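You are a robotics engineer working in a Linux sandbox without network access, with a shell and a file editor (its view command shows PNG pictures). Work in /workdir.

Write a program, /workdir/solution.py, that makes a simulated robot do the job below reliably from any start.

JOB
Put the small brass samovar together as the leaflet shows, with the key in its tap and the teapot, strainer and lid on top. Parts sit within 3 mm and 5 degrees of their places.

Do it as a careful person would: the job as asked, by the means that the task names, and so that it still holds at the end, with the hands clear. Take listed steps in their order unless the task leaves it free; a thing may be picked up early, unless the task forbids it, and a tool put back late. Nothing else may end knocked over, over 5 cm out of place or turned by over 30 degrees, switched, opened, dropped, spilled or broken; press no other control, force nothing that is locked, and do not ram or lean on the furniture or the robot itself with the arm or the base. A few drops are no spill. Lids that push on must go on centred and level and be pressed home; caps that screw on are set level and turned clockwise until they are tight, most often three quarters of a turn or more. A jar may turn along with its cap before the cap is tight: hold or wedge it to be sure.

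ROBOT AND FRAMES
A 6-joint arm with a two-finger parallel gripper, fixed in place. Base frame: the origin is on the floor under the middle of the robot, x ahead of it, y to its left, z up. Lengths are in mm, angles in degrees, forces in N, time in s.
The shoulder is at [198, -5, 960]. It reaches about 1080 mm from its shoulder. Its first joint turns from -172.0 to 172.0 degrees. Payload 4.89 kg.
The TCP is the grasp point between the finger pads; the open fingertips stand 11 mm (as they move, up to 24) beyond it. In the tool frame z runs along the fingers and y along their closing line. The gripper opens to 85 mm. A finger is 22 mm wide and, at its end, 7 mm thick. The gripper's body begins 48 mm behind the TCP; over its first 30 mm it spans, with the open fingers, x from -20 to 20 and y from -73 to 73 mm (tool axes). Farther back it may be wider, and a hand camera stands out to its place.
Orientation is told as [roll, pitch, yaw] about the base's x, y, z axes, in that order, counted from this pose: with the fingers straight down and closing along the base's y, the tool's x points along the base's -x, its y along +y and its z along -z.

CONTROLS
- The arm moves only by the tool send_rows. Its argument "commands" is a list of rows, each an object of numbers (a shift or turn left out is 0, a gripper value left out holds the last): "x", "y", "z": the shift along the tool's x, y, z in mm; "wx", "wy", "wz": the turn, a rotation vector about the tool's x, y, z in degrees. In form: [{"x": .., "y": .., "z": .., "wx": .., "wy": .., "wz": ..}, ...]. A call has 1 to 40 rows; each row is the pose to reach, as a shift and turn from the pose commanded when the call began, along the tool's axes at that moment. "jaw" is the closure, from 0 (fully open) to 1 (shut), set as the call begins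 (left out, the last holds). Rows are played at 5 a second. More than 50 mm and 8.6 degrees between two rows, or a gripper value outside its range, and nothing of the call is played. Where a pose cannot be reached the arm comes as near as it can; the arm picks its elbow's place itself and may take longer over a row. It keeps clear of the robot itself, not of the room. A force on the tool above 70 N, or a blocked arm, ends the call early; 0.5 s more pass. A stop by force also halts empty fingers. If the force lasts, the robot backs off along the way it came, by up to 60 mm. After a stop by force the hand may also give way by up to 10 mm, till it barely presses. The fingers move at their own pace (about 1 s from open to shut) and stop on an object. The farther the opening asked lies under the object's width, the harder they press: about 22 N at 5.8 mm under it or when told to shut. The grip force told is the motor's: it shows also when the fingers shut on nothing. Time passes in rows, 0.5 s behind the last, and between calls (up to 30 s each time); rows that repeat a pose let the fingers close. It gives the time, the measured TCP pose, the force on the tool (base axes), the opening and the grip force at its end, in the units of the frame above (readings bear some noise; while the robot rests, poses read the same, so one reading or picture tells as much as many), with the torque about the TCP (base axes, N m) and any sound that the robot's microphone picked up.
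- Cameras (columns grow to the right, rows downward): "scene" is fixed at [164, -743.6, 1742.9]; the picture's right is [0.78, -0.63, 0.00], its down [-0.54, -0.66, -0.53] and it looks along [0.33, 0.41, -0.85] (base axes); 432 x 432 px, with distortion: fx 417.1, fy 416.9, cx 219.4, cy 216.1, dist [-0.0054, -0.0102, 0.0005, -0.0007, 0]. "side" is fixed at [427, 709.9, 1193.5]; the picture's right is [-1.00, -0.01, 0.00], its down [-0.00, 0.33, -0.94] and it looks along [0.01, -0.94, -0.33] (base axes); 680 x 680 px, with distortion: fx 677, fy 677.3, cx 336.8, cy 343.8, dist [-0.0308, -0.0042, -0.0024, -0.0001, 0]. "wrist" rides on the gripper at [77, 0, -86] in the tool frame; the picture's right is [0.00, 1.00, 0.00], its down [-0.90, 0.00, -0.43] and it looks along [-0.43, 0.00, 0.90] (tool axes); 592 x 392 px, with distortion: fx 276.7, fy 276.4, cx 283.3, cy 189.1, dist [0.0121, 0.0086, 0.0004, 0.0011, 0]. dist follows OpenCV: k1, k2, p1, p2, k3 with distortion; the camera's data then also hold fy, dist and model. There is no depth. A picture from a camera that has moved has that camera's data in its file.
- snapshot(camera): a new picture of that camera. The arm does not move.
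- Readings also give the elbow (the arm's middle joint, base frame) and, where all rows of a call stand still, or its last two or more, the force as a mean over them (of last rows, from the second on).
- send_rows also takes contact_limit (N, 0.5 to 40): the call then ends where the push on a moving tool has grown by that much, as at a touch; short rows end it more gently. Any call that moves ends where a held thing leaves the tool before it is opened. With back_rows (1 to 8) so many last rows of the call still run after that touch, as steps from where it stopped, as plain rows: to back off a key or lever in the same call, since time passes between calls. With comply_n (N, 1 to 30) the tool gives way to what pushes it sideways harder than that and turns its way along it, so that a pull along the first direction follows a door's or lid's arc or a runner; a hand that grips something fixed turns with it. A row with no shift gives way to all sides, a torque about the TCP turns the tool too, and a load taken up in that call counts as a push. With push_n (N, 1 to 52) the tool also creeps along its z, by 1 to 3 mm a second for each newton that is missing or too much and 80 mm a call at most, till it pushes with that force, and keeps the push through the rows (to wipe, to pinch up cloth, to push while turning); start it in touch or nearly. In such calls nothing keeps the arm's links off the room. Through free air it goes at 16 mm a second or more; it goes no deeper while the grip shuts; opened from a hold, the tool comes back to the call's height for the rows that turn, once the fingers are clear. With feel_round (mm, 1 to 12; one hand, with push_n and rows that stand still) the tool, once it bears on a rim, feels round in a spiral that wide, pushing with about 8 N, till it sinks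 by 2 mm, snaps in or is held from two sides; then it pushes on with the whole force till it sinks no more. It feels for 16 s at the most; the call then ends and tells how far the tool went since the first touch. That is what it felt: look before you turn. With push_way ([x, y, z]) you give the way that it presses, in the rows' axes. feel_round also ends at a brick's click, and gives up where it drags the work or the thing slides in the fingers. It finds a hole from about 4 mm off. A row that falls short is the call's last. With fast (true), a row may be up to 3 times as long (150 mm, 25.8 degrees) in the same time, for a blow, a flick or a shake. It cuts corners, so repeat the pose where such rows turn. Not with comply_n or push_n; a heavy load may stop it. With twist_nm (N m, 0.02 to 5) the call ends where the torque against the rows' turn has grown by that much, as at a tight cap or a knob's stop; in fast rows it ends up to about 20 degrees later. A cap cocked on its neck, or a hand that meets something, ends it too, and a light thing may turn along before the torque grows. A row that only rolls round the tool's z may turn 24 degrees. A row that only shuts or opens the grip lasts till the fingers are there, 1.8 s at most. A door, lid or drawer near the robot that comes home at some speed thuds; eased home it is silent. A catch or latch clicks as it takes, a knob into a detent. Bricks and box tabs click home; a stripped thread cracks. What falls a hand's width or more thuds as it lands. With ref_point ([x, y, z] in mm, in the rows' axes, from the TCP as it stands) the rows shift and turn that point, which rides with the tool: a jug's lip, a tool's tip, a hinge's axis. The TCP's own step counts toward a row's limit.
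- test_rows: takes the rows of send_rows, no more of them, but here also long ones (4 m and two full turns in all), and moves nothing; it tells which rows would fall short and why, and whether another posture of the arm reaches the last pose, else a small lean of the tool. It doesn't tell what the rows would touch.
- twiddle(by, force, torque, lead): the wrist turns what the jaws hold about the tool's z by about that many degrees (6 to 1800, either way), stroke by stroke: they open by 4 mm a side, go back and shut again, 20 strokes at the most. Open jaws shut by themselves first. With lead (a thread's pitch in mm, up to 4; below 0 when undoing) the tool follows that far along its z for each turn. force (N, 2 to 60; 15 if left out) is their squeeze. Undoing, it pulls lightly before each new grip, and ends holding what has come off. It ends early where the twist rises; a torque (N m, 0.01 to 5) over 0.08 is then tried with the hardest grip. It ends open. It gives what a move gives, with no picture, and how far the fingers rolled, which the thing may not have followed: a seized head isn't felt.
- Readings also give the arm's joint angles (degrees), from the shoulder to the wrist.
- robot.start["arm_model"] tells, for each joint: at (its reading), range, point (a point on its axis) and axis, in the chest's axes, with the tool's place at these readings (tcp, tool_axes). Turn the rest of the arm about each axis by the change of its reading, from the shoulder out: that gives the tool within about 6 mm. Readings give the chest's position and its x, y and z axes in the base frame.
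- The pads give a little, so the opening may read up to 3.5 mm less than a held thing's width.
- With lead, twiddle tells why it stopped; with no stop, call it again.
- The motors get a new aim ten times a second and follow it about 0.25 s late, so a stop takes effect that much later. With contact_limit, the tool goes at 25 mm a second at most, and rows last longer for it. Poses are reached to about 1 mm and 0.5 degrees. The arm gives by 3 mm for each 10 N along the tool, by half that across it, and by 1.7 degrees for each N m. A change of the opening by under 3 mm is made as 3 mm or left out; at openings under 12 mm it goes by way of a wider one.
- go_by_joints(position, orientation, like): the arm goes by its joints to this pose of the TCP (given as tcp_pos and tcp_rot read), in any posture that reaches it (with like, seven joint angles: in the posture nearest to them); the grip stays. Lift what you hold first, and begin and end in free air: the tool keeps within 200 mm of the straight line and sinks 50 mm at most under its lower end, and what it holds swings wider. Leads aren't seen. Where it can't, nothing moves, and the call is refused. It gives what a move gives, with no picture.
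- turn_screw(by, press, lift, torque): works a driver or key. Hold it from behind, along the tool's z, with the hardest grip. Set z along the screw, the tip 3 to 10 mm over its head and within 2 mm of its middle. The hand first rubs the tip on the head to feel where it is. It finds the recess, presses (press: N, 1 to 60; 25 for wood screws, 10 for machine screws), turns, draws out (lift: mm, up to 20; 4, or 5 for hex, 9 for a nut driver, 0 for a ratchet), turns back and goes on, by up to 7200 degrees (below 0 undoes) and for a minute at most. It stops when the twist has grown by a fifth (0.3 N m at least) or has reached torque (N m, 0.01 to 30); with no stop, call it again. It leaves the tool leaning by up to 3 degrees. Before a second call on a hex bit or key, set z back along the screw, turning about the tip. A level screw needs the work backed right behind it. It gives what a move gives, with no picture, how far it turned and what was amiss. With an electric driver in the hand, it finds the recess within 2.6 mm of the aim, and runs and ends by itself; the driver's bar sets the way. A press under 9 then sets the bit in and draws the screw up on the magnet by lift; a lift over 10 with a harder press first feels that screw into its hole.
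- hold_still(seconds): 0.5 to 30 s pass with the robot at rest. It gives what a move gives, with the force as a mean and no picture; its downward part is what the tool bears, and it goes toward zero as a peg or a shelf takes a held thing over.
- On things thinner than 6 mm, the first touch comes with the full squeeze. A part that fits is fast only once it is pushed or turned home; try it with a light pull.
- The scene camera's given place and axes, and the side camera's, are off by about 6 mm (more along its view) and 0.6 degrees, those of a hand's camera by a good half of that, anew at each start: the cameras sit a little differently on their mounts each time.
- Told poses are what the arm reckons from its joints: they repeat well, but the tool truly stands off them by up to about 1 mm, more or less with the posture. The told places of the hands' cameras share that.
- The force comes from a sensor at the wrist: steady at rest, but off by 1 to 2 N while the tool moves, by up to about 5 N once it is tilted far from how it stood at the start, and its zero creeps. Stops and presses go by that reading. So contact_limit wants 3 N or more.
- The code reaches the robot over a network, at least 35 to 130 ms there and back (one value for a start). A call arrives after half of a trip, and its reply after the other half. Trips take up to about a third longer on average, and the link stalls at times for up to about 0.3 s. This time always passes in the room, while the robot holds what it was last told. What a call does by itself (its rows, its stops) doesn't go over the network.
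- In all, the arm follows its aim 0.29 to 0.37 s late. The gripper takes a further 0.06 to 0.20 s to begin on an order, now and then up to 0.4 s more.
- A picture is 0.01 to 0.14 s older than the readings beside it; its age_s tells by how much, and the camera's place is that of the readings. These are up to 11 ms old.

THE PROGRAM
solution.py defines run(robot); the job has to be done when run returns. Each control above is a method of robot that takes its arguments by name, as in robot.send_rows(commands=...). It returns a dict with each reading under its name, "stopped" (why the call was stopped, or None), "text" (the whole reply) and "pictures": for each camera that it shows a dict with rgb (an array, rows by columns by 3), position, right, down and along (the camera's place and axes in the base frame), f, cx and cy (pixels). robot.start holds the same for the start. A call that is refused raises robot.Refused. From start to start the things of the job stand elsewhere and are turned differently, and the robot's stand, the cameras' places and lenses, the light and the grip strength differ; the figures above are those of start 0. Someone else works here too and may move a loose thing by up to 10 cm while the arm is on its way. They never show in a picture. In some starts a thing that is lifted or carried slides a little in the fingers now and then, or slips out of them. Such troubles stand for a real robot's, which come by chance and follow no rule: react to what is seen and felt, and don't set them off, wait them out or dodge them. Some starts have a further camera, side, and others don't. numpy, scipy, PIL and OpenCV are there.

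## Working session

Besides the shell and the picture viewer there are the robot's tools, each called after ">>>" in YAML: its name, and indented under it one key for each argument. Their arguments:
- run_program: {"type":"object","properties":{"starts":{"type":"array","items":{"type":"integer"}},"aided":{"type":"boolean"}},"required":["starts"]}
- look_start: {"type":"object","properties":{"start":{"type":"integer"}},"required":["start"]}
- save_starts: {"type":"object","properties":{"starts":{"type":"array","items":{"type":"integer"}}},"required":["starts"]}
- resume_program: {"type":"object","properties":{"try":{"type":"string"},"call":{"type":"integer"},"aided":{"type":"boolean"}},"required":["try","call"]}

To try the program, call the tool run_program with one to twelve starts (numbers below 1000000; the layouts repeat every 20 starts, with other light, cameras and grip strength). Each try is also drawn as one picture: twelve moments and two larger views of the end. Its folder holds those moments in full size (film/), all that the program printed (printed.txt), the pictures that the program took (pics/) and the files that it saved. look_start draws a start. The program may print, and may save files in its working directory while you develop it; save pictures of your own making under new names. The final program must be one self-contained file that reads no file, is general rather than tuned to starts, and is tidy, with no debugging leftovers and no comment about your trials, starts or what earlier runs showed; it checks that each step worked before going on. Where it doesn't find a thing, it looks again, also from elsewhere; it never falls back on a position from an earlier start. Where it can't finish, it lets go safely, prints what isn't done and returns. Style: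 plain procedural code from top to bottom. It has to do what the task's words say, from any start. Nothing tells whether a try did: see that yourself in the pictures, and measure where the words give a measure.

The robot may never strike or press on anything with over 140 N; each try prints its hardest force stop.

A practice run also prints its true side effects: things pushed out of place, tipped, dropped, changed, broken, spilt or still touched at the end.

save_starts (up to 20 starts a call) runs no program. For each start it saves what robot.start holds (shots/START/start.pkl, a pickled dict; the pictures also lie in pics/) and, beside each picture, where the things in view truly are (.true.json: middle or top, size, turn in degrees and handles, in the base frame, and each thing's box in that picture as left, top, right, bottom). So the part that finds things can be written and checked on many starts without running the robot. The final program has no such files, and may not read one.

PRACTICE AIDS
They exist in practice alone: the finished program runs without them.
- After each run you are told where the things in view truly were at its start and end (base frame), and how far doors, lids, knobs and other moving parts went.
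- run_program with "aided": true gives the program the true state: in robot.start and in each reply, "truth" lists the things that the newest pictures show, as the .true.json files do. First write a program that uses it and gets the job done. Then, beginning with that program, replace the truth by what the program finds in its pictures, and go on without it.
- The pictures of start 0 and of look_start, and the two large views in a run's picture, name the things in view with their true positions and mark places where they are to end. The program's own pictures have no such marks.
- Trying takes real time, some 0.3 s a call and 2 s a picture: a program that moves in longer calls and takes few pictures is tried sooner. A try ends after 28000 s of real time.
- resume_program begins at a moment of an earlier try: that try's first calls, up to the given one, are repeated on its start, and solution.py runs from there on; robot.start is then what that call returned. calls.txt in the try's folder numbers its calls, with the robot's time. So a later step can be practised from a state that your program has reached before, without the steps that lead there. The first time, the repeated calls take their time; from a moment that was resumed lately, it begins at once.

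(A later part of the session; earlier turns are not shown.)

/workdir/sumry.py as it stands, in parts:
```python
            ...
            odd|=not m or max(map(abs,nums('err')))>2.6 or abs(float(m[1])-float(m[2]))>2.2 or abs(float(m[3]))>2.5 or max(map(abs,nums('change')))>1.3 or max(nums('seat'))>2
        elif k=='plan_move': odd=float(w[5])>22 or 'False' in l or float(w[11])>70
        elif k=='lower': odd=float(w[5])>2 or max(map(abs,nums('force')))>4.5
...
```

```bash
cd /workdir && cat src/d_motion.py; sed -i "s/elif k=='plan_move': odd=/elif k=='plan_move': odd=len(w)<12 or /" sumry.py; python3 sumry.py 027 184 | cut -c1-200 | tail -40
```

```text
# ---------------------------------------------------------------- moving the arm

CARRY_HEIGHT = 34  # of a carried part's bottom over the table
TRAVEL_HEIGHT = 107  # of the empty hand's TCP


class GiveUp(Exception):
    """A step that cannot be carried out."""


def note(s, reply):
    """Keeps a reply's readings. Tool poses are reckoned in the frame of the camera's told places."""
    rot = Rotation.from_euler("xyz", reply["tcp_rot"], degrees=True).as_matrix() @ np.diag([-1.0, 1, -1])
    s.update(reply=reply, tool=frame(rot, reply["tcp_pos"] + s["offset"]), opening=max(0.0, reply["grip_width"]))
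    return reply


def snapshot(s):
    view = make_view(s["robot"].snapshot(camera="wrist")["pictures"]["wrist"], TOLD_MOUNT, s["opening"])
    s["offset"] = s["offset"] + 0.6 * (view["tool"] - s["tool"])[:3, 3]
    s.update(tool=view["tool"], view=view)
    return view


def tool_pose(s, position, way, roll):
    """The tool pose with the fingers along way and the wrist rolled to the given reading."""
    zero = arm_posture(frame(np.c_[way, way, way], position), s["shoulder"])[2]
    x = turn(way, roll)[:3, :3] @ zero
    return frame(np.c_[x, np.cross(way, x), way], position)


def reachable(s, tool):
    span, roll = arm_posture(tool, s["shoulder"])[:2]
    return 230 < span < 806 and abs(roll) < 166 and tool[2, 2] < -0.3


def between(s, start, end, share):
    """A pose on the straight line between two; the wrist rolls the way that stays within its range."""
    first, last = (arm_posture(pose, s["shoulder"])[1] for pose in (start, end))
    mix = start + share * (end - start)
    return tool_pose(s, mix[:3, 3], unit(mix[:3, 2]), first + share * (last - first))


def leg(s, start, end, pace=40, spin=8):
    """Poses along a straight line, at most pace mm and spin degrees apart."""
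    rough = [between(s, start, end, share) for share in np.linspace(0, 1, 5)]
    rate = 4.2 * max(np.degrees(np.linalg.norm(pose_error(a, b)[3:])) for a, b in zip(rough, rough[1:]))
    count = int(max(np.linalg.norm((end - start)[:3, 3]) / pace, rate / spin)) + 1
    return [between(s, start, end, (k + 1) / count) for k in range(count)]


def move(s, *goals, pace=45, spin=8, opening=None, rest=0, **options):
    """Goes through the goals in straight lines. Returns why it stopped early, or None."""
    poses = []
    for start, end in zip((s["tool"], *goals), goals):
        poses += leg(s, start, end, pace, spin)
        if np.linalg.norm((end - start)[:3, 3]) > 15 or angle(start[:3, 0], end[:3, 0]) > 5:
            poses.append(end)
    poses += [goals[-1]] * rest
    if opening is not None:
        options["jaw"] = float(np.clip(1 - opening / 85, 0, 1))
    while poses:
        steps = [pose_error(pose, s["tool"]) for pose in poses[:40]]
        count = next((k for k, step in enumerate(steps) if k and np.linalg.norm(step[3:]) > 2.9), len(steps))
        rows = [dict(zip(("x", "y", "z", "wx", "wy", "wz"), map(float, np.r_[step[:3], np.degrees(step[3:])])))
                for step in steps[:count]]
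        reply = note(s, s["robot"].send_rows(commands=rows, **options))
        if reply["stopped"]:
            return reply["stopped"]
        if np.linalg.norm((poses[count - 1] - s["tool"])[:3, 3]) > 12:
            return "fell short"
        poses = poses[count:]
        if poses:
            poses = leg(s, s["tool"], poses[0], pace, spin)[:-1] + poses
    return None


def move_exactly(s, goal):
    for _ in range(3):
        stopped = move(s, goal, pace=20, spin=5, rest=2)
        if stopped or np.linalg.norm(pose_error(s["tool"], goal) * [1, 1, 1, 60, 60, 60]) < 0.4:
            return stopped
    return None


def set_jaws(s, opening):
    note(s, s["robot"].send_rows(commands=[{}, {}], jaw=float(np.clip(1 - opening / 85, 0, 1))))


def obstacles(s, skip=()):
    """All that is known to stand on the table, as a tree of points."""
    clouds = [apply(pose, SHAPES[name]["cloud"]) for name, pose in s["poses"].items() if name not in skip]
    return cKDTree(np.vstack(clouds + [np.zeros((1, 3))]))


def box_gap(points, boxes):
    """The least distance of points from boxes; negative inside."""
    if not len(points):
        return np.inf
    excess = np.maximum(boxes[None, :, 0] - points[:, None], points[:, None] - boxes[None, :, 1])
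    return (np.linalg.norm(np.maximum(excess, 0), axis=2) + np.minimum(excess.max(2), 0)).min()


def lowest(tool, boxes):
    return tool[2, 3] + np.minimum(boxes[:, 0] * tool[2, :3], boxes[:, 1] * tool[2, :3]).sum(1).min()


def clearance(s, tree, tool, opening, load=None):
    """The gap, up to 40 mm, that hand, arm and load (points in the tool frame) leave to the things around."""
    boxes = hand_boxes(opening)
    near = apply(inverse(tool), tree.data[tree.query_ball_point(apply(tool, (0, 0, -65)), 180)].reshape(-1, 3))
    near = near[(np.abs(near - [30, 0, -62]) < [112, 116, 128]).all(1)]
    gaps = [40, box_gap(near, boxes), lowest(tool, boxes[boxes[:, 1, 2] < 0]) - s["table"] - BOARD]
    for a, b, radius in arm_posture(tool, s["shoulder"])[3]:
        nearest = tree.query(np.linspace(a, b, 10), distance_upper_bound=radius + 50)[0].min()
        gaps.append(min(nearest, min(a[2], b[2]) - s["table"] - BOARD) - radius - 6)
    if load is not None:
        points = apply(tool, load)
        gaps += [tree.query(points, distance_upper_bound=40)[0].min() - 1, points[:, 2].min() - s["table"] - BOARD]
    return min(gaps)


def held_points(s):
    if s["held"]:
        cloud = SHAPES[s["held"][0]]["cloud"]
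        return apply(s["held"][1], cloud[::1 + len(cloud) // 500])
    return None


def hub(s, tool):
    """Over which spot the held part's middle is, or else the TCP, with the tool in a pose."""
    return (middle(s["held"][0], tool @ s["held"][1]) if s["held"] else tool[:3, 3])[:2]


def within_reach(s, tool):
    """The pose, drawn in toward the shoulder as far as the arm needs."""
    inward = unit((s["shoulder"] - tool[:3, 3]) * [1, 1, 0])
    for _ in range(40):
        if arm_posture(tool, s["shoulder"])[0] > 800:
            tool = shift(8 * inward) @ tool
    return tool


def route(s, tree, goal, opening, corners=()):
    """Way points to the goal, past the corners, at the lowest level that is clear. Empty if there is none."""
    load, start = held_points(s), s["tool"]
    ends = [(pose[:3, 3], clearance(s, tree, pose, opening, load) - 2) for pose in (start, goal)]
    shortest = min(225, *(arm_posture(pose, s["shoulder"])[0] - 5 for pose in (start, goal)))
    low, high = sorted((start[2, 3], goal[2, 3]))
    least = TRAVEL_HEIGHT if load is None else CARRY_HEIGHT + max(-(load @ pose[2, :3]).min() for pose in (start, goal))
    plain = np.linalg.norm(pose_error(goal, start) * [1, 1, 1, 200, 200, 0]) < 130
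    least = low if plain else max(low, s["table"] + least)
    levels = np.r_[least:high:35, max(least, high) + np.r_[0:100:20, 100:440:40]]
    track = np.vstack([hub(s, start), *corners, hub(s, goal)])
    shares = np.cumsum(np.linalg.norm(np.diff(track, axis=0), axis=1) + 1)
    turning = [between(s, start, goal, share) for share in shares[:-1] / shares[-1]]

    def passes(pose, margin):
        needed = min(margin, *(gap + 0.1 * max(0, np.linalg.norm(pose[:3, 3] - end) - 90) for end, gap in ends))
        return (shortest < arm_posture(pose, s["shoulder"])[0] < 810
                and clearance(s, tree, pose, opening, load) >= needed)

    for margin in (22, 12, 5) if load is None else (16, 9, 4):
        for level in levels:
            first, last = ([frame(pose[:3, :3], (*pose[:2, 3], level))] * bool(level > pose[2, 3] + 5)
                           for pose in (start, goal))
            inner = [shift(*corner - hub(s, pose), level - pose[2, 3]) @ pose for pose, corner in zip(turning, corners)]
            goals = [within_reach(s, pose) for pose in first + inner + last] + [goal]
            if all(passes(pose, margin) for a, b in zip([start] + goals, goals) for pose in leg(s, a, b, 22, 12)):
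                return goals
    return []


def travel(s, goal, opening):
    """Takes the empty hand to the goal on a clear way."""
    goals = route(s, obstacles(s), goal, max(s["opening"], opening))
    stopped = move(s, *goals, opening=opening) if goals else "none is clear"
    if stopped:
        raise GiveUp(f"the arm did not get along its way ({stopped})")


def ways_across(s, tree, ends):
    """For each end, the cost and the corners of a way that keeps the load off other things and the table's edge."""
    grid, things = plane_points(WORK_AREA, 0, 10)[..., :2], tree.data
    reach = np.percentile(np.hypot(*(apply(s["tool"], held_points(s))[:, :2] - hub(s, s["tool"])).T), 95)
    tall = np.vstack([things[things[:, 2] > s["table"] + 85, :2], (0, 0)])
    gap = np.minimum(cKDTree(things[:, :2]).query(grid)[0] - reach, cKDTree(tall).query(grid)[0] - 80)
    edge = np.array([[inside_cloth(s, cell) for cell in row] for row in grid])
    strain = np.abs(np.linalg.norm(grid - s["shoulder"][:2], axis=2) - 570)
    toll = 1 + sum(np.maximum(0, excess) ** 2 for excess in ((40 - gap) / 12, (100 - edge) / 22, (strain - 230) / 15))
    nodes = np.vstack([hub(s, s["tool"]), *ends, grid[::5, ::5][toll[::5, ::5] < 8]])
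    steps = nodes[None] - nodes[:, None]
    lines = nodes[:, None, None] + np.linspace(0, 1, 40)[:, None] * steps[:, :, None]
    cells = np.clip(np.round((lines - WORK_AREA[0]) / 10).astype(int), 0, np.array(toll.shape) - 1)
    costs, before = dijkstra(toll[cells[..., 0], cells[..., 1]].mean(2) * np.linalg.norm(steps, axis=2) + 70,
                             indices=0, return_predecessors=True)
    ways = []
    for end in range(1, len(ends) + 1):
        corners, node = [], before[end]
        while node > 0:
            corners, node = [nodes[node], *corners], before[node]
        ways.append((costs[end], corners))
    return ways


def climbs(s, tree, goal):
    """Ways to a high goal that begin low beside it, one from each side that has room."""
    load, ways = held_points(s), []
    rise = apply(goal, load)[:, 2].min() - s["table"] - CARRY_HEIGHT
    for outward in [apply(turn(UP, bearing), X) for bearing in range(0, 360, 30)] if rise > 25 else []:
        for radius in range(60, 241, 20):
            way = [shift(radius * outward - rise * UP) @ goal, shift(radius * outward) @ goal, goal]
            poses = [way[0], *leg(s, *way[:2], 25), *leg(s, *way[1:], 25)[:-2]]
            if all(reachable(s, pose) and clearance(s, tree, pose, s["opening"], load) > 22 for pose in poses):
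                ways.append(way)
                break
    return ways


def carry(s, goal):
    """Carries the held part to the goal, low and around other things, and climbs only next to a high goal."""
    tree, load = obstacles(s), held_points(s)

    def exposure(poses):
        """How much harm a slip could do on a way: more from high up and near the table's edge."""
        harm = np.array([(max(apply(pose, load)[:, 2].min() - s["table"], 0) / CARRY_HEIGHT) ** 1.3
                         * (1 + max(0, 170 - inside_cloth(s, hub(s, pose))) / 50) for pose in poses])
        return np.linalg.norm(np.diff([pose[:3, 3] for pose in poses], axis=0), axis=1) @ (harm[1:] + harm[:-1]) / 2

    tails = climbs(s, tree, goal) or [[goal]]
    choices = zip(ways_across(s, tree, [hub(s, tail[0]) for tail in tails]), tails)
    choices = sorted(choices, key=lambda choice: choice[0][0] + 0.25 * exposure(choice[1]))
    ways = [(route(s, tree, tail[0], s["opening"], corners), tail[1:])
            for (_, corners), tail in choices[:3] + [((0, []), [goal])]]
    ways = [first + rest for first, rest in ways if first]
    if not ways:
        raise GiveUp(f"there is no clear way for the {s['held'][0]}")
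    risks = [exposure([s["tool"], *way]) for way in ways]
    move(s, *next(way for way, risk in zip(ways, risks) if risk <= 1.4 * min(risks)), pace=32)


def lift_clear(s, height):
    """Lifts the held part a little, and draws it aside if there is no room above it."""
    tree, load = obstacles(s), held_points(s)

    def gap(offset):
        tool = shift(offset) @ s["tool"]
        return min(tree.query(apply(tool, load))[0].min(), clearance(s, tree, tool, s["opening"]))

    way = [height * UP]
    if min(gap((height + more) * UP) for more in (0, 30, 60)) < 6:
        sides = [apply(turn(UP, bearing), X) for bearing in range(0, 360, 30)]
        side = max(sides, key=lambda side: sum(gap(12 * UP + far * side) / far for far in (10, 25, 45, 70)))
        way = [12 * UP, 12 * UP + 70 * side, height * UP + 70 * side]
    move(s, *[shift(offset) @ s["tool"] for offset in way], pace=8)


def aimed(s, target, distance, roll, lean):
    """The tool pose, leaning outward, that has the target in the middle of the picture."""
    outward = unit((target - s["shoulder"]) * [1, 1, 0])
    way = np.sin(np.radians(lean)) * outward - np.cos(np.radians(lean)) * UP
    tool = shift(target)
    for _ in range(3):
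        tool = tool_pose(s, tool[:3, 3], way, roll)
        tool[:3, 3] += target - apply(tool @ s["mount"], (0, 0, distance))
    return tool


def viewpoint(s, target, distance, rolls, lean=0, suits=lambda tool: True):
    """A clear, reachable pose to look at a target from, as near as may be to the first roll and the lean."""
    tree = obstacles(s)
    choices = [(more / 3 + 1.2 * abs(other - lean) + 5 * k, distance + more, roll, other) for k, roll in enumerate(rolls)
               for more in (0, 30, 70, 130, 200) for other in {lean, 0, 12, 24, 36, 46}]
    for _, *choice in sorted(choices):
        tool = aimed(s, target, *choice)
        if reachable(s, tool) and clearance(s, tree, tool, 85) > 16 and suits(tool):
            return tool
    raise GiveUp("no place to look from")


def look_from(s, tool):
    travel(s, tool, 85)
    return snapshot(s)
== runs/027_start184 Stopped: the key could not be put on. Not put on: key, boiler lid, crown, teapot, strainer, teapot lid.
   grate | [40 p16 107s] FORCED grate h 76 r 77
   grate | [69 p26 185s] STOP stopped in row 5: the held thing left the tool; [0.3, -0.4, -0.2]
   boiler | [128 p46 313s] check_in_hand w 35.2 [0.43] change [ 0.5 0. 5.5 -0.1 -0.5 0.3] err[ 0.9 -1.9 -0.1] tilt 0.4/0 dyaw 3.7
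   key | [155 p52 367s] FORCED key h 119 r 94
   key | [156 p52 368s] STOP None [0.4, 0.8, 0.2]
   key | [162 p54 377s] locate key [0.51 0.74] seat [ 9. 11.6 113.6 52.7] err[-1.8 11.6 93. ] tilt 113.6/92 dyaw -42.9
   key | [162 p54 377s] plan_move NONE
   key | [162 p54 377s] PRINT Trying again: the hand has no room to get at the key.
   key | [166 p56 413s] locate key [0.73 0.43] seat [ 10. 12.4 110.7 47.1] err[-2.1 12. 94.7] tilt 110.7/92 dyaw -48.5
   key | [166 p56 413s] plan_move NONE
   key | [166 p56 413s] PRINT Trying again: the hand has no room to get at the key.
   key | [170 p58 448s] locate key [0.44 0.72] seat [ 9.7 11.3 109.3 45.4] err[-2. 11.7 94. ] tilt 109.3/92 dyaw -50.3
   key | [170 p58 448s] plan_move NONE
   key | [170 p58 448s] PRINT Trying again: the hand has no room to get at the key.
   key | [178 p62 514s] locate key [0.43 0.74] seat [ 9.3 10.8 108.6 43.9] err[-1.7 11.4 93.7] tilt 108.6/92 dyaw -51.7
   key | [178 p62 514s] plan_move NONE
   key | [178 p62 514s] PRINT Trying again: the hand has no room to get at the key.
   key | [194 p70 647s] locate key [0.68 0.68] err[1.1 0.8 0.2] tilt 91.2/92 dyaw 0.4
   key | [194 p70 647s] plan_move NONE
   key | [194 p70 647s] PRINT Trying again: the hand has no room to get at the key.
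   key | [198 p72 682s] locate key [0.68 0.71] err[0.8 0.7 0.2] tilt 91.0/92 dyaw 0.4
   key | [198 p72 682s] plan_move NONE
   key | [198 p72 682s] PRINT Trying again: the hand has no room to get at the key.
   key | [202 p74 718s] locate key [0.69 0.67] err[1. 0.6 0.2] tilt 91.5/92 dyaw 0.1
   key | [202 p74 718s] plan_move NONE
   key | [202 p74 718s] PRINT Trying again: the hand has no room to get at the key.
   key | [206 p76 753s] locate key [0.67 0.69] err[1. 0.6 0.3] tilt 91.4/92 dyaw 0.6
   key | [206 p76 753s] plan_move NONE
   key | [206 p76 753s] PRINT Trying again: the hand has no room to get at the key.
   key | [210 p78 788s] locate key [0.7 0.69] err[0.9 0.8 0.6] tilt 91.3/92 dyaw 0.6
   key | [210 p78 788s] plan_move NONE
   key | [210 p78 788s] PRINT Trying again: the hand has no room to get at the key.
   key | [210 p78 788s] PRINT Stopped: the key could not be put on. Not put on: key, boiler lid, crown, teapot, strainer, teapot lid.
```

```bash
cd /workdir && cat src/c_find.py; cat spy.py
```

```text
# ---------------------------------------------------------------- finding things

WORK_AREA = np.array([(220, -900), (1000, 480)])  # the corners of all that is searched
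LEANS = {"grate": 15, "boiler lid": 9, "crown": 18, "teapot": 20, "strainer": 20, "teapot lid": 22}  # on a board's edge


def plane_points(corners, z, step):
    x, y = np.mgrid[corners[0][0]:corners[1][0]:step, corners[0][1]:corners[1][1]:step]
    return np.dstack([x, y, np.full(x.shape, float(z))])


def seen_at(s, view, image, points):
    """Samples an image that belongs to a view where it shows the points (rows by columns by 3)."""
    return sample(image, project(view, apply(inverse(view["tool"] @ s["mount"]), points)))


def cloth_colour(s, views):
    """The green cloth's colour, by which the light's cast is taken out."""
    points = plane_points(WORK_AREA, s["table"], 8)
    logs = np.log(np.vstack([seen_at(s, v, np.maximum(v["image"], 0), points).reshape(-1, 3) for v in views]) + 10)
    return np.median(logs[logs[:, 1] - (logs[:, 0] + logs[:, 2]) / 2 > 0.11], 0)


def clues(s, view, known):
    """A view's edges and colours, blanked where the hand and the known (name, pose) things show."""
    height, width = view["image"].shape[:2]
    rays = (np.dstack(np.meshgrid(np.arange(2, width, 4), np.arange(2, height, 4))) - view["middle"]) / view["focal"]
    points = apply(s["mount"], 300 * np.dstack([rays, np.ones(rays.shape[:2])])).reshape(-1, 3)
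    taken = cv2.resize(np.uint8(hidden_by_hand(view["opening"], points, s["mount"][:3, 3])).reshape(rays.shape[:2]),
                       (width, height), interpolation=cv2.INTER_NEAREST)
    for name, pose in known:
        points = apply(inverse(view["tool"] @ s["mount"]) @ pose, SHAPES[name]["cloud"])
        points = points[points[:, 2] > 30]
        pixels = project(view, points)
        inside = in_picture(view, pixels, -20)
        sizes = 0.7 * SHAPES[name]["spacing"] * view["focal"][0] / points[inside, 2] + 1.5
        for pixel, size in zip(np.round(pixels[inside]).astype(int).tolist(), sizes.astype(int).tolist()):
            cv2.circle(taken, pixel, size, 1, -1)
    free = np.float32(taken == 0)
    logs = np.log(np.maximum(view["image"], 0) + 10) - np.float32(s["cloth"])
    red, blue = logs[..., 0] - logs[..., 1], logs[..., 2] - logs[..., 1]

    def near(r, b, spread):
        return free * np.exp(-((red - r) ** 2 + (blue - b) ** 2) / spread ** 2)

    return dict(view, free=free, edges=view["edges"] * free[..., None], cloth=near(0, 0, 0.07),
                brass=free * np.clip((-blue - 0.08) / 0.15, 0, 1) * (red > 0.1), pale=near(0.205, 0.085, 0.055),
                wood=near(0.45, -0.03, 0.14), pine=near(0.3, -0.02, 0.09))


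def colour_map(s, views, colour, points):
    """How well the views agree that the points have a colour."""
    return (sum(seen_at(s, view, view[colour], points) for view in views)
            / (sum(seen_at(s, view, view["free"], points) for view in views) + 0.3))


def bare_cloth(s, views):
    """Where the bare cloth shows, as rows of x, y and the distance to anything else."""
    points = plane_points(WORK_AREA, s["table"], 8)
    share = cv2.medianBlur(colour_map(s, [clues(s, view, []) for view in views], "cloth", points), 3)
    margin = 8 * cv2.distanceTransform(np.pad(np.uint8(share > 0.35), 1), cv2.DIST_L2, 5)[1:-1, 1:-1]
    return np.c_[points[margin > 12][:, :2], margin[margin > 12]]


def inside_cloth(s, point):
    return cv2.pointPolygonTest(s["cloth outline"], (float(point[0]), float(point[1])), True)


def likely_spots(s, views, name, count):
    """Where on the table most of a part's colour shows."""
    shape = SHAPES[name]
    height = min(shape["height"], 1.5 * shape["radius"]) if name in s["fallen"] else shape["height"]
    points = plane_points(WORK_AREA, s["table"] + BOARD / 2 + 0.7 * height, 4)
    found = colour_map(s, views, shape["colours"][0], points)
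    size = min(shape["radius"], 50) / 4
    found = cv2.GaussianBlur(found, (0, 0), 0.6 * size)
    peaks = (found == cv2.dilate(found, np.ones((2 * int(size) + 1,) * 2))) & (found > 0.06)
    spots = points[peaks][np.argsort(-found[peaks])]
    return [spot[:2] for spot in spots if inside_cloth(s, spot) > -4][:count]


def search(s, views, name, poses, radius, step):
    """Shifts each pose sideways, within radius, to where edges and colours suit it. Returns (score, pose), best first."""
    shape = SHAPES[name]
    shifts = plane_points([(-radius, -radius), (radius + 0.1, radius + 0.1)], 0, step).reshape(-1, 1, 3)
    found = []
    for pose in poses:
        edge, colour = np.zeros((2, len(shifts))), np.zeros((2, len(shifts)))
        for view in views:
            to_camera = inverse(view["tool"] @ s["mount"]) @ pose
            if not in_picture(view, project(view, to_camera[:3, 3]), -1.2 * (radius + shape["radius"])):
                continue
            eye, skin = inverse(to_camera)[:3, 3], shape["skin"]
            points, tangents, outward = outline(shape, eye)
            rim = np.arange(0, len(points), 1 + len(points) // 200)
            rim = rim[~hidden_by_part(shape, (points + 1.1 * outward)[rim], eye)]
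            top = np.flatnonzero((skin[:, 3:] @ unit(eye) > 0.5) & (skin[:, 3:] @ pose[2, :3] > 0.2))
            top = top[::1 + len(top) // 100]
            top = top[~hidden_by_part(shape, skin[top, :3] + skin[top, 3:], eye)]
            if min(len(rim), len(top)) < 3:
                continue
            n = edge_pixels(view, to_camera, points[rim], tangents[rim])[1]
            doubled = np.c_[n[:, 0] ** 2 - n[:, 1] ** 2, 2 * n[:, 0] * n[:, 1]]
            where = project(view, np.float32(apply(to_camera, np.vstack([points[rim], skin[top, :3]])))
                            + np.float32(shifts @ (pose[:3, :3] @ to_camera[:3, :3].T)))
            free, on_rim, on_top = sample(view["free"], where), where[:, :len(rim)], where[:, len(rim):]
            edge += (sample(view["edges"], on_rim) * doubled).sum(2).mean(1), free[:, :len(rim)].mean(1)
            tints = shape["colours"][top]
            colour += (sum(sample(view[tint], on_top[:, tints == tint]).sum(1) for tint in set(tints)) / len(top),
                       free[:, len(rim):].mean(1))
        scores = edge[0] / (edge[1] + 0.4) * colour[0] / (colour[1] + 0.4)
        found.append((scores.max(), shift(shifts[scores.argmax()]) @ pose))
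    return ranked(found)


def ranked(found):
    return sorted(found, key=lambda item: -item[0])


def softened(views, point, blur):
    """The views with their edges blurred by so many mm at a point."""
    return [dict(view, edges=cv2.GaussianBlur(view["edges"], (0, 0), blur * view["focal"][0] / max(
        100, np.linalg.norm(apply(view["tool"], TOLD_MOUNT[:3, 3]) - point)))) for view in views]


def spun(pose, angles):
    return [pose @ turn(UP, yaw) for yaw in angles]


def leaned(pose, height, lean, count):
    """The pose, leaned to all sides about a point on its axis."""
    return [pose @ shift(height * UP) @ turn((np.cos(a), np.sin(a), 0), lean) @ shift(-height * UP)
            for a in np.arange(count) * 2 * np.pi / count]


def support(s, views, name, pose, beyond=0):
    """How many of a part's edge points (beyond a radius) lie on edges in the views, less a share of all that show."""
    total = 0
    for view in views:
        points, tangents = visible_edges(view, s["mount"], name, pose, neighbours(s, name, pose))
        chosen = np.hypot(*points[:, :2].T) >= beyond
        if chosen.any():
            offset, weight, _ = edge_equations(view, s["mount"], pose, points[chosen], tangents[chosen], 1.5)
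            total += np.sum(weight * np.exp(-(offset / 0.9) ** 2) - (0.2 if beyond else 0.35))
    return total


def refine(s, views, name, poses, slack):
    """The best fit from the poses, tried again from other leans and turns. Returns pose and matches."""
    blockers = neighbours(s, name, poses[0])

    def best(starts, beyond=0):
        fits = [best_fit(views, s["mount"], name, [start], slack, others=blockers) for start in starts]
        return max(fits, key=lambda fit: support(s, views, name, fit[0])
                   + (3 * support(s, views, name, fit[0], beyond) if beyond else 0))

    pose, matches = best(poses)
    for lean in (6, 11):
        if name in LEANS and 0.2 < matches.max() and matches[matches > 0].min() < 0.6:
            pose, matches = best([pose, *leaned(pose, 0.8 * SHAPES[name]["height"], lean, 5)])
    if name in PERIOD and matches.max() > 0.2:
        poses = spun(pose, np.arange(0, PERIOD[name], 12 if name == "key" else 4))
        turned = search(s, softened(views, pose[:3, 3], 1.1), name, poses, 0, 1)[0][1]
        pose, matches = best([pose, *spun(turned, range(0, PERIOD[name], 180))], BODY_RADIUS.get(name, 0))
    return pose, matches


def middle(name, pose):
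    return apply(pose, SHAPES[name]["height"] / 2 * UP)


def bottom(name, pose):
    return apply(pose, SHAPES[name]["cloud"])[:, 2].min()


def laid_down(s, name, turned, spot):
    """The pose of a part that is turned so and rests on the cloth with its middle over a spot."""
    return shift(*(spot[:2] - middle(name, turned)[:2]), s["table"] - bottom(name, turned)) @ turned


def distinct(found, name, count):
    """The best few of the ranked poses that differ from each other."""
    poses = []
    for _, pose in found:
        if len(poses) < count and all(angle(pose[:3, 2], other[:3, 2]) > 14
                                      or name in PERIOD and angle(pose[:3, 0], other[:3, 0]) > 25 for other in poses):
            poses.append(pose)
    return poses


def tumbled_poses(s, views, name, spot, radius, floor):
    """The likeliest poses of a part that lies any way up near a spot, about so high over the table."""
    size, centre = SHAPES[name]["radius"] ** 0.5 / 5, SHAPES[name]["height"] / 2
    poses = [shift(floor * UP) @ laid_down(s, name, turn(UP, yaw) @ turn(X, tilt) @ turn(UP, spin), spot)
             for tilt in range(0, 181, 20) for spin in range(0, PERIOD.get(name, 1), 45)
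             for yaw in np.linspace(0, 360, 1 + int(17 * np.sin(np.radians(tilt))), endpoint=False)]
    found = search(s, softened(views, spot, 2.4 * size), name, poses, radius + 6 * size, 3 * size)
    for count, lean, blur in ((14, 10, 1.5), (8, 5, 1)):
        poses = [shift(z * UP) @ turned for pose in distinct(found, name, count) for z in (-lean / 2.5, 0, lean / 2.5)
                 for turned in [pose, *leaned(pose, centre, lean, 6), *spun(pose, (-1.5 * lean, 1.5 * lean))]]
        found = search(s, softened(views, spot, blur * size), name, poses, 4 * blur * size, blur * size)
    return distinct(found, name, 5)


def standing_poses(s, views, name, pose, radius):
    """The likeliest poses of a part that stands near a pose: on the cloth, on a board or on its edge."""
    turns = spun(turn(UP, heading(pose[:3, 0])), range(0, 180, 20) if name == "key" else [0])
    poses = [shift(z * UP) @ laid_down(s, name, turned, middle(name, pose)) for turned in turns
             for z in ([0] if name == "foot" else [0, BOARD])]
    if name in LEANS:
        poses += leaned(shift(6 * UP) @ poses[0], SHAPES[name]["height"] / 2, LEANS[name], 8)
    return search(s, softened(views, pose[:3, 3], 1.1), name, poses, radius, 2)


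def settle(s, views, name, pose, radius):
    """Searches for a part that rests on the table near a pose, and fits it there. Returns pose and matches."""
    found = standing_poses(s, views, name, pose, radius)
    poses = [pose for score, pose in found[:3] if score > 0.04]
    if name in s["fallen"]:
        poses += tumbled_poses(s, views, name, middle(name, pose), radius, BOARD / 2)
    if not poses:
        return found[0][1], np.zeros(len(views))
    return refine(s, views, name, poses, (5, 8) if name in LEANS or name in s["fallen"] else (5, 5, 5, 1, 1, 10))


def collides(s, name, pose):
    """Whether a part in this pose would take the place of other things."""
    return np.mean(obstacles(s, [name]).query(apply(pose, SHAPES[name]["cloud"]))[0] < 3.5) > 0.12


def others(s, name):
    return [(other, pose) for other, pose in s["poses"].items() if other != name]


def neighbours(s, name, pose):
    return [(other, place) for other, place in others(s, name)
            if np.linalg.norm((place - pose)[:2, 3]) < SHAPES[other]["radius"] + 130]


def detect(s, views, name):
    """The likeliest poses of a part anywhere on the table, best first, as (score, pose)."""
    views, shape = [clues(s, view, others(s, name)) for view in views], SHAPES[name]
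    poses = [settle(s, views, name, shift(*spot, s["table"]), 10 + 2 * round(min(shape["radius"], 60) / 8))[0]
             for spot in likely_spots(s, views, name, 4 if shape["radius"] > 20 else 8)]
    return search(s, views, name, [pose for pose in poses if not collides(s, name, pose)], 0, 1)


def detect_leaflet(s, views):
    views = [clues(s, view, []) for view in views]
    poses = [shift(x, y, s["table"]) @ turn(UP, yaw) for x in (850, 1050) for y in (-450, -250, -50)
             for yaw in range(-120, -59, 5)]
    score, pose = search(s, softened(views, poses[0][:3, 3], 5), "leaflet", poses, 100, 10)[0]
    pose = fit_pose(views, s["mount"], "leaflet", pose, (20, 20, 3, 1, 1, 10), reaches=(10, 6, 6, 4, 3, 3))[0]
    return score, pose


# ================= development wrapper (not part of the final program)
import pickle, time, traceback
_TN={'samovar foot':'foot','fire grate':'grate','samovar boiler':'boiler','tap key':'key','teapot crown':'crown','small rose teapot':'teapot','tea strainer':'strainer','small rose teapot lid':'teapot lid','samovar leaflet':'leaflet'}
_D=dict(T={},pics=[],log=[],S=None,n=0,t=0,tag='')
class _Spy:
    def __init__(s,r): s.r=r; s.start=r.start; s.Refused=r.Refused; s.t=time.time(); s.eat(r.start)
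    def eat(s,q):
        for t in q.get('truth',[]): _D['T'][_TN.get(t['name'],t['name'])]=t
        _D['t']=q.get('time',_D['t'])
    def __getattr__(s,k):
        def f(**kw):
            _D['n']+=1
            if _D['n']>1500 or time.time()-s.t>4000: raise RuntimeError('guard')
            q=getattr(s.r,k)(**kw); s.eat(q)
            if k=='snapshot':
                S=_D['S']; p=dict(q['pictures']['wrist']); p['rgb']=cv2.imencode('.webp',p['rgb'],[cv2.IMWRITE_WEBP_QUALITY,101])[1] if 0 else p['rgb']
                _D['pics'].append(dict(p,T=dict(_D['T']),w=S['opening'],mount=S['mount'],poses=dict(S['poses']),held=S['held'],tag=_D['tag'],call=_D['n']))
            elif q.get('stopped') or 'sound' in q.get('text','') or 'thud' in q.get('text',''): _log("   STOP",str(q["stopped"])[:48],q.get('sound',''),q['wrist_force'])
            return q
        return f
def _log(*a): _D['log'].append(f"[{_D['n']} p{len(_D['pics'])-1} {_D['t']:.0f}s] "+' '.join(map(str,a)))
def _err(n,pose):
    t=_D['T'].get(n)
    if t is None: return ''
    off={'boiler':[0,-24.5],'teapot':[-2,0]}.get(n,[0,0]); c=apply(pose,[*off,t['size'][2]/2])
    return f"err{np.round(c-t['centre'],1)} tilt {angle(pose[:3,2],UP):.1f}/{t['tilt']} dyaw {wrap(heading(pose[:3,0])-t['yaw'],PERIOD.get(n,1e-9)):.1f}"
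def _wrap(name,after):
    f=globals()[name]
    def g(s,*a,**k):
        _D['S']=s; old=_D['tag']; _D['tag']=name+' '+str(a[0] if a and isinstance(a[0],str) else ''); pre=s['held']
        if name=='check_in_hand': _D['m',pre[0]]=0
        r=f(s,*a,**k); _D['tag']=old
        m=after(s,r,a,pre)
        if m is not None: _log(name,m)
        return r
    globals()[name]=g
_bf=best_fit
def best_fit(views,mount,name,*a,**k):
    r=_bf(views,mount,name,*a,**k); _D['m',name]=np.maximum(np.round(r[1],2),_D.get(('m',name),0)) if len(views)==1 else 0; return r
def _deg(e): return np.round(e*[1,1,1,57.3,57.3,57.3],1)
_wrap('take_stock',lambda s,r,a,p:f"table {s['table']:.1f} mount {_deg(pose_error(s['mount'],TOLD_MOUNT))} missing {[n for n in SHAPES if n not in s['poses']]}")
_wrap('survey',lambda s,r,a,p:'')
for _n in('settle','settle_on_seat'):
    def _mk(f):
        def g(s,views,name,*a):
            r=f(s,views,name,*a); _D['m2',name]=np.round(r[1],2); return r
        return g
    globals()[_n]=_mk(globals()[_n])
_wrap('locate',lambda s,r,a,p:f"{a[0]} {_D['m2',a[0]]} "+(f"seat {np.round(seat_error(s,a[0]),1)} " if over_seat(s,a[0],s['poses'][a[0]]) else '')+_err(a[0],s['poses'][a[0]]))
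_wrap('plan_move',lambda s,r,a,p:'NONE' if not r else f"lean {angle(r['grip'][:3,2],-UP):.0f} pick {angle((r['pose']@r['grip'])[:3,2],-UP):.0f} direct {r['direct']} cost {r['cost']:.0f} w {r['hold'][0]} depth {tip_reach(r['hold'][0])-apply(inverse(r['grip']),r['hold'][1])[2]:.1f} open {r['opening']}")
_wrap('check_in_hand',lambda s,r,a,p:f"w {s['opening']} {_D['m',p[0]]} change {_deg(pose_error(s['held'][1]@frame(p[1][:3,:3].T,s['hold'][1]),p[1]@frame(p[1][:3,:3].T,s['hold'][1])))} {_err(p[0],s['tool']@s['held'][1])}")
_fp=fit_pose
def fit_pose(views,mount,name,*a,**k):
    r=_fp(views,mount,name,*a,**k); _D['fp']=np.round(r[1],2); return r
_wrap('remeasure',lambda s,r,a,p:f"{'ok' if r else 'MOVED'} {a[0]} {_D['fp']} n {[len(visible_edges(v,s['mount'],a[0],s['poses'][a[0]],a[2])[0]) for v in a[1]]}")
_mv0=move
def move(s,*goals,**k):
    if k.get('pace')==32 and s['held'] and len(goals)>1: _log('way',s['held'][0],' '.join(f"({g[0,3]:.0f},{g[1,3]:.0f},{bottom(s['held'][0],g@s['held'][1])-s['table']:.0f})" for g in (s['tool'],*goals)))
    return _mv0(s,*goals,**k)
_DROP=None
#DROP#
if _DROP:
    _mv=move; _cr=carry
    def carry(s,goal):
        n=s['held'][0]; done=_D.setdefault('dropped',set()); rng=_D.setdefault('rng',np.random.default_rng(int(abs(s['poses']['foot'][0,3]*100))))
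        if n in _DROP['parts'] and n not in done and _D['tag'].startswith('put_on'):
            done.add(n)
            if rng.random()<_DROP['p']: _D['dropat']=rng.uniform(*_DROP['range'])
        return _cr(s,goal)
    def move(s,*goals,**k):
        f=_D.pop('dropat',None) if k.get('pace')==32 else None
        if f is None: return _mv(s,*goals,**k)
        poses=[q for a,b in zip((s['tool'],*goals),goals) for q in leg(s,a,b,32,8)]; i=int(np.clip(f*len(poses),1,len(poses)-1))
        _mv(s,*[g for g,c in zip(goals,np.cumsum([len(leg(s,a,b,32,8)) for a,b in zip((s['tool'],*goals),goals)])) if c<=i],poses[i-1],**k)
        q=s['tool']@s['held'][1]; _log('FORCED',s['held'][0],f"h {bottom(s['held'][0],q)-s['table']:.0f} r {np.linalg.norm((q-s['poses']['foot'])[:2,3]):.0f}")
        _mv(s,poses[min(i+1,len(poses)-1)],opening=min(85,s['opening']+16),pace=16); set_jaws(s,0)
        return 'the held thing left the tool'
_wrap('lower',lambda s,r,a,p:f"short {r-stand_off(p[0],inverse(p[1]),s['hold'][0]):.1f} force {np.round(np.subtract(s['reply']['wrist_force'],_D.get('f0',0)),1)}")
_wrap('move_exactly',lambda s,r,a,p:_D.update(f0=s['reply']['wrist_force']))
for _n in('put_down','find_samovar','forget_held','push_aside'): _wrap(_n,lambda s,r,a,p:f"tool {np.round(s['tool'][:3,3])}")
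for _n in('pick','put_on'): _wrap(_n,lambda s,r,a,p:None)
_pr=print
def print(*a): _pr(*a); _log('PRINT',*a)
_wo=work_on
def work_on(s,name):
    import copy
    _D.setdefault('states',{})[_D['n']]=(_D['n'],copy.deepcopy({k:v for k,v in s.items() if k not in('robot','view','reply')})); _log('round',name)
    return _wo(s,name)
_RESUME=None
#RESUME#
if _RESUME:
    def take_stock(s):
        import base64
        n,S=pickle.loads(base64.b64decode(_RESUME)); _D['n']=n; S.pop('tool'); S.pop('opening'); s.update(S); note(s,s['robot'].start); _D['S']=s; snapshot(s)
_run=run
def run(robot):
    try: _run(_Spy(robot))
    except Exception: print(traceback.format_exc()[-900:]); _log(traceback.format_exc())
    finally:
        open('log.txt','w').write('\n'.join(_D['log'])+'\n')
        S={k:v for k,v in _D['S'].items() if k not in('robot','view','reply')}
        pickle.dump(_D.get('states',{}),open('states.pkl','wb'))
        pickle.dump((S,_D['pics']),open('pics.pkl','wb'))
```

```bash
cd /workdir && python3 sumry.py 027 186 190 | cut -c1-170 | grep -v "locate key \[.*seat \[[0-9]\.[0-9] [0-9]\.[0-9] " | head -90
```

```text
== runs/027_start186 RuntimeError: guard
   grate | [42 p16 107s] FORCED grate h 34 r 109
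   boiler | [95 p31 214s] check_in_hand w 35.2 [0.44] change [ 0.3 -0.1 2.6 0.1 0.2 0.3] err[ 1.2 -0.5 0.2] tilt 0.5/1 dyaw -4.1
   boiler | [97 p32 217s] check_in_hand w 35.2 [0.45] change [ 0.1 -0. 0. 0. -0.1 0.2] err[1.4 0.6 0.2] tilt 0.4/1 dyaw -4.3
   boiler lid | [152 p46 314s] STOP stopped in row 5: the held thing left the tool; [-0.5, -0.3, -0.2]
   boiler lid | [152 p46 314s] FORCED boiler lid h 34 r 189
   crown | [207 p62 439s] FORCED crown h 39 r 196
   teapot | [264 p78 567s] FORCED teapot h 253 r 49
   teapot | [268 p78 577s] STOP None [-1.2, 1.9, 16.8]
   teapot | [272 p78 581s] lower short 40.1 force [ 0.2 -0.8 -0.1]
   teapot | [274 p78 586s] put_down tool [ 651. -244. 875.]
   teapot | [289 p83 626s] remeasure ok crown [0.29] n [179]
   teapot | [329 p98 694s] survey
   teapot | [351 p108 736s] survey
   teapot | [359 p112 793s] PRINT Trying again: the teapot was not found.
   teapot | [396 p130 913s] survey
   teapot | [429 p146 1032s] survey
   teapot | [437 p150 1085s] PRINT Trying again: the teapot was not found.
   teapot | [470 p166 1183s] survey
   teapot | [495 p178 1268s] survey
   teapot | [503 p182 1320s] PRINT Trying again: the teapot was not found.
   teapot | [540 p200 1428s] survey
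   teapot | [569 p214 1526s] survey
   teapot | [577 p218 1576s] PRINT Trying again: the teapot was not found.
   teapot | [581 p220 1591s] locate teapot [0.57 0.46] err[ 440.1 124.7 -193.7] tilt 58.8/0 dyaw 85.1
   teapot | [581 p220 1591s] plan_move NONE
   teapot | [581 p220 1591s] PRINT Trying again: the hand has no room to get at the teapot.
   teapot | [582 p220 1591s] PRINT ~~~~~~~~^^^^^^^^^^^^^^^^^^^^^^^^^^^^^^^^^^^^^^^^^^^^^^^^^^^^^^^
   teapot |  File "solution.py", line 965, in look_from
   teapot |  File "solution.py", line 860, in travel
   teapot |  stopped = move(s, *goals, opening=opening) if goals else "none is clear"
   teapot |  File "solution.py", line 1720, in move
   teapot |  if f is None: return _mv(s,*goals,**k)
   teapot |  File "solution.py", line 1707, in move
   teapot |  File "solution.py", line 750, in move
   teapot |  reply = note(s, s["robot"].send_rows(commands=rows, **options))
   teapot |  File "solution.py", line 1661, in f
   teapot |  if _D['n']>1500 or time.time()-s.t>4000: raise RuntimeError('guard')
   teapot | [582 p220 1591s] Traceback (most recent call last):
   teapot |  File "solution.py", line 1745, in run
   teapot |  File "solution.py", line 1642, in run
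   teapot |  File "solution.py", line 1628, in assemble
   teapot |  File "solution.py", line 1736, in work_on
   teapot |  File "solution.py", line 1597, in work_on
   teapot |  views, below = locate(s, name), SEATS[name][0]
   teapot |  File "solution.py", line 1680, in g
   teapot |  File "solution.py", line 1084, in locate
   teapot |  views = close_views(s, name, pose)
   teapot |  File "solution.py", line 1042, in close_views
   teapot |  views.append(look_from(s, viewpoint(s, target, distance, rolls, suits=shows)))
   teapot |  File "solution.py", line 965, in look_from
   teapot |  File "solution.py", line 860, in travel
   teapot |  stopped = move(s, *goals, opening=opening) if goals else "none is clear"
   teapot |  File "solution.py", line 1720, in move
   teapot |  if f is None: return _mv(s,*goals,**k)
   teapot |  File "solution.py", line 1707, in move
   teapot |  File "solution.py", line 750, in move
   teapot |  reply = note(s, s["robot"].send_rows(commands=rows, **options))
   teapot |  File "solution.py", line 1661, in f
   teapot |  if _D['n']>1500 or time.time()-s.t>4000: raise RuntimeError('guard')
== runs/027_start190 Stopped: the key could not be put on. Not put on: key, strainer, teapot lid.
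   grate | [42 p16 110s] FORCED grate h 76 r 108
   boiler | [83 p28 190s] locate boiler [0.67 0.63] err[-0. 2.8 0.6] tilt 0.1/0 dyaw 0.2
   boiler | [93 p30 211s] FORCED boiler h 34 r 146
   boiler | [96 p31 214s] PRINT Trying again: the boiler has shifted in the hand.
   boiler | [98 p32 224s] check_in_hand w 33.5 [0.22] change [0. 0. 0. 0. 0. 0.] err[ 9.8 -13.3 25.9] tilt 0.2/6 dyaw -5.9
   boiler | [100 p32 230s] lower short 25.9 force [-0.2 -0.3 -2.5]
   boiler | [102 p32 233s] put_down tool [ 596. -349. 948.]
   key | [146 p44 328s] FORCED key h 111 r 109
   key | [147 p44 329s] STOP None [-0.4, -0.4, 0.4]
   key | [153 p46 337s] locate key [0.47 0.49] seat [ 2.4 15.6 149.8 65.5] err[ 27.2 -24.9 72.3] tilt 149.8/0 dyaw -87.2
   key | [153 p46 337s] plan_move NONE
   key | [153 p46 337s] PRINT Trying again: the hand has no room to get at the key.
   key | [157 p48 372s] locate key [0.45 0.46] seat [ 2.8 15.3 148.6 67.4] err[ 27.4 -25.4 72.2] tilt 148.6/0 dyaw -85.4
   key | [157 p48 372s] plan_move NONE
   key | [157 p48 372s] PRINT Trying again: the hand has no room to get at the key.
   key | [203 p70 588s] survey
   key | [207 p72 627s] plan_move lean 25 pick 25 direct True cost 49 w 30 depth 18.0 open 44
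   boiler lid | [247 p82 713s] FORCED boiler lid h 34 r 144
   crown | [303 p98 848s] STOP stopped in row 24: the held thing left the tool; [0.1, 0.1, 0.9]
   key | [308 p100 856s] remeasure ok boiler [0.57 0.28] n [361, 112]
   teapot | [356 p114 963s] FORCED teapot h 159 r 182
   teapot | [357 p114 965s] STOP None [0.7, -1.0, 0.5]
   teapot | [384 p123 1068s] check_in_hand w 75.6 [0.55] change [ 0.5 0.1 1.4 0. -0.1 -0.2] err[-0.4 1.1 -0.1] tilt 0.2/2 dyaw -0.3
   strainer | [411 p130 1122s] STOP stopped in row 20: the held thing left the tool; [0.2, -0.7, 0.1]
   strainer | [411 p130 1122s] FORCED strainer h 282 r 181
   key | [427 p134 1150s] check_in_hand w 29.5 [0.53] change [ 1. -0. 5.6 0.8 -0.3 0.6] err[-0.3 0.2 0.4] tilt 4.0/4 dyaw -0.9
   key | [429 p135 1154s] remeasure ok boiler [0.3] n [162]
   key | [454 p140 1197s] check_in_hand w 29.9 [0.53] change [ 0.2 -0.1 0.1 -0.1 0.2 -1.3] err[-0.9 1.3 1.5] tilt 2.5/0 dyaw -1.3
   key | [469 p142 1222s] PRINT Stopped: the key could not be put on. Not put on: key, strainer, teapot lid.
```

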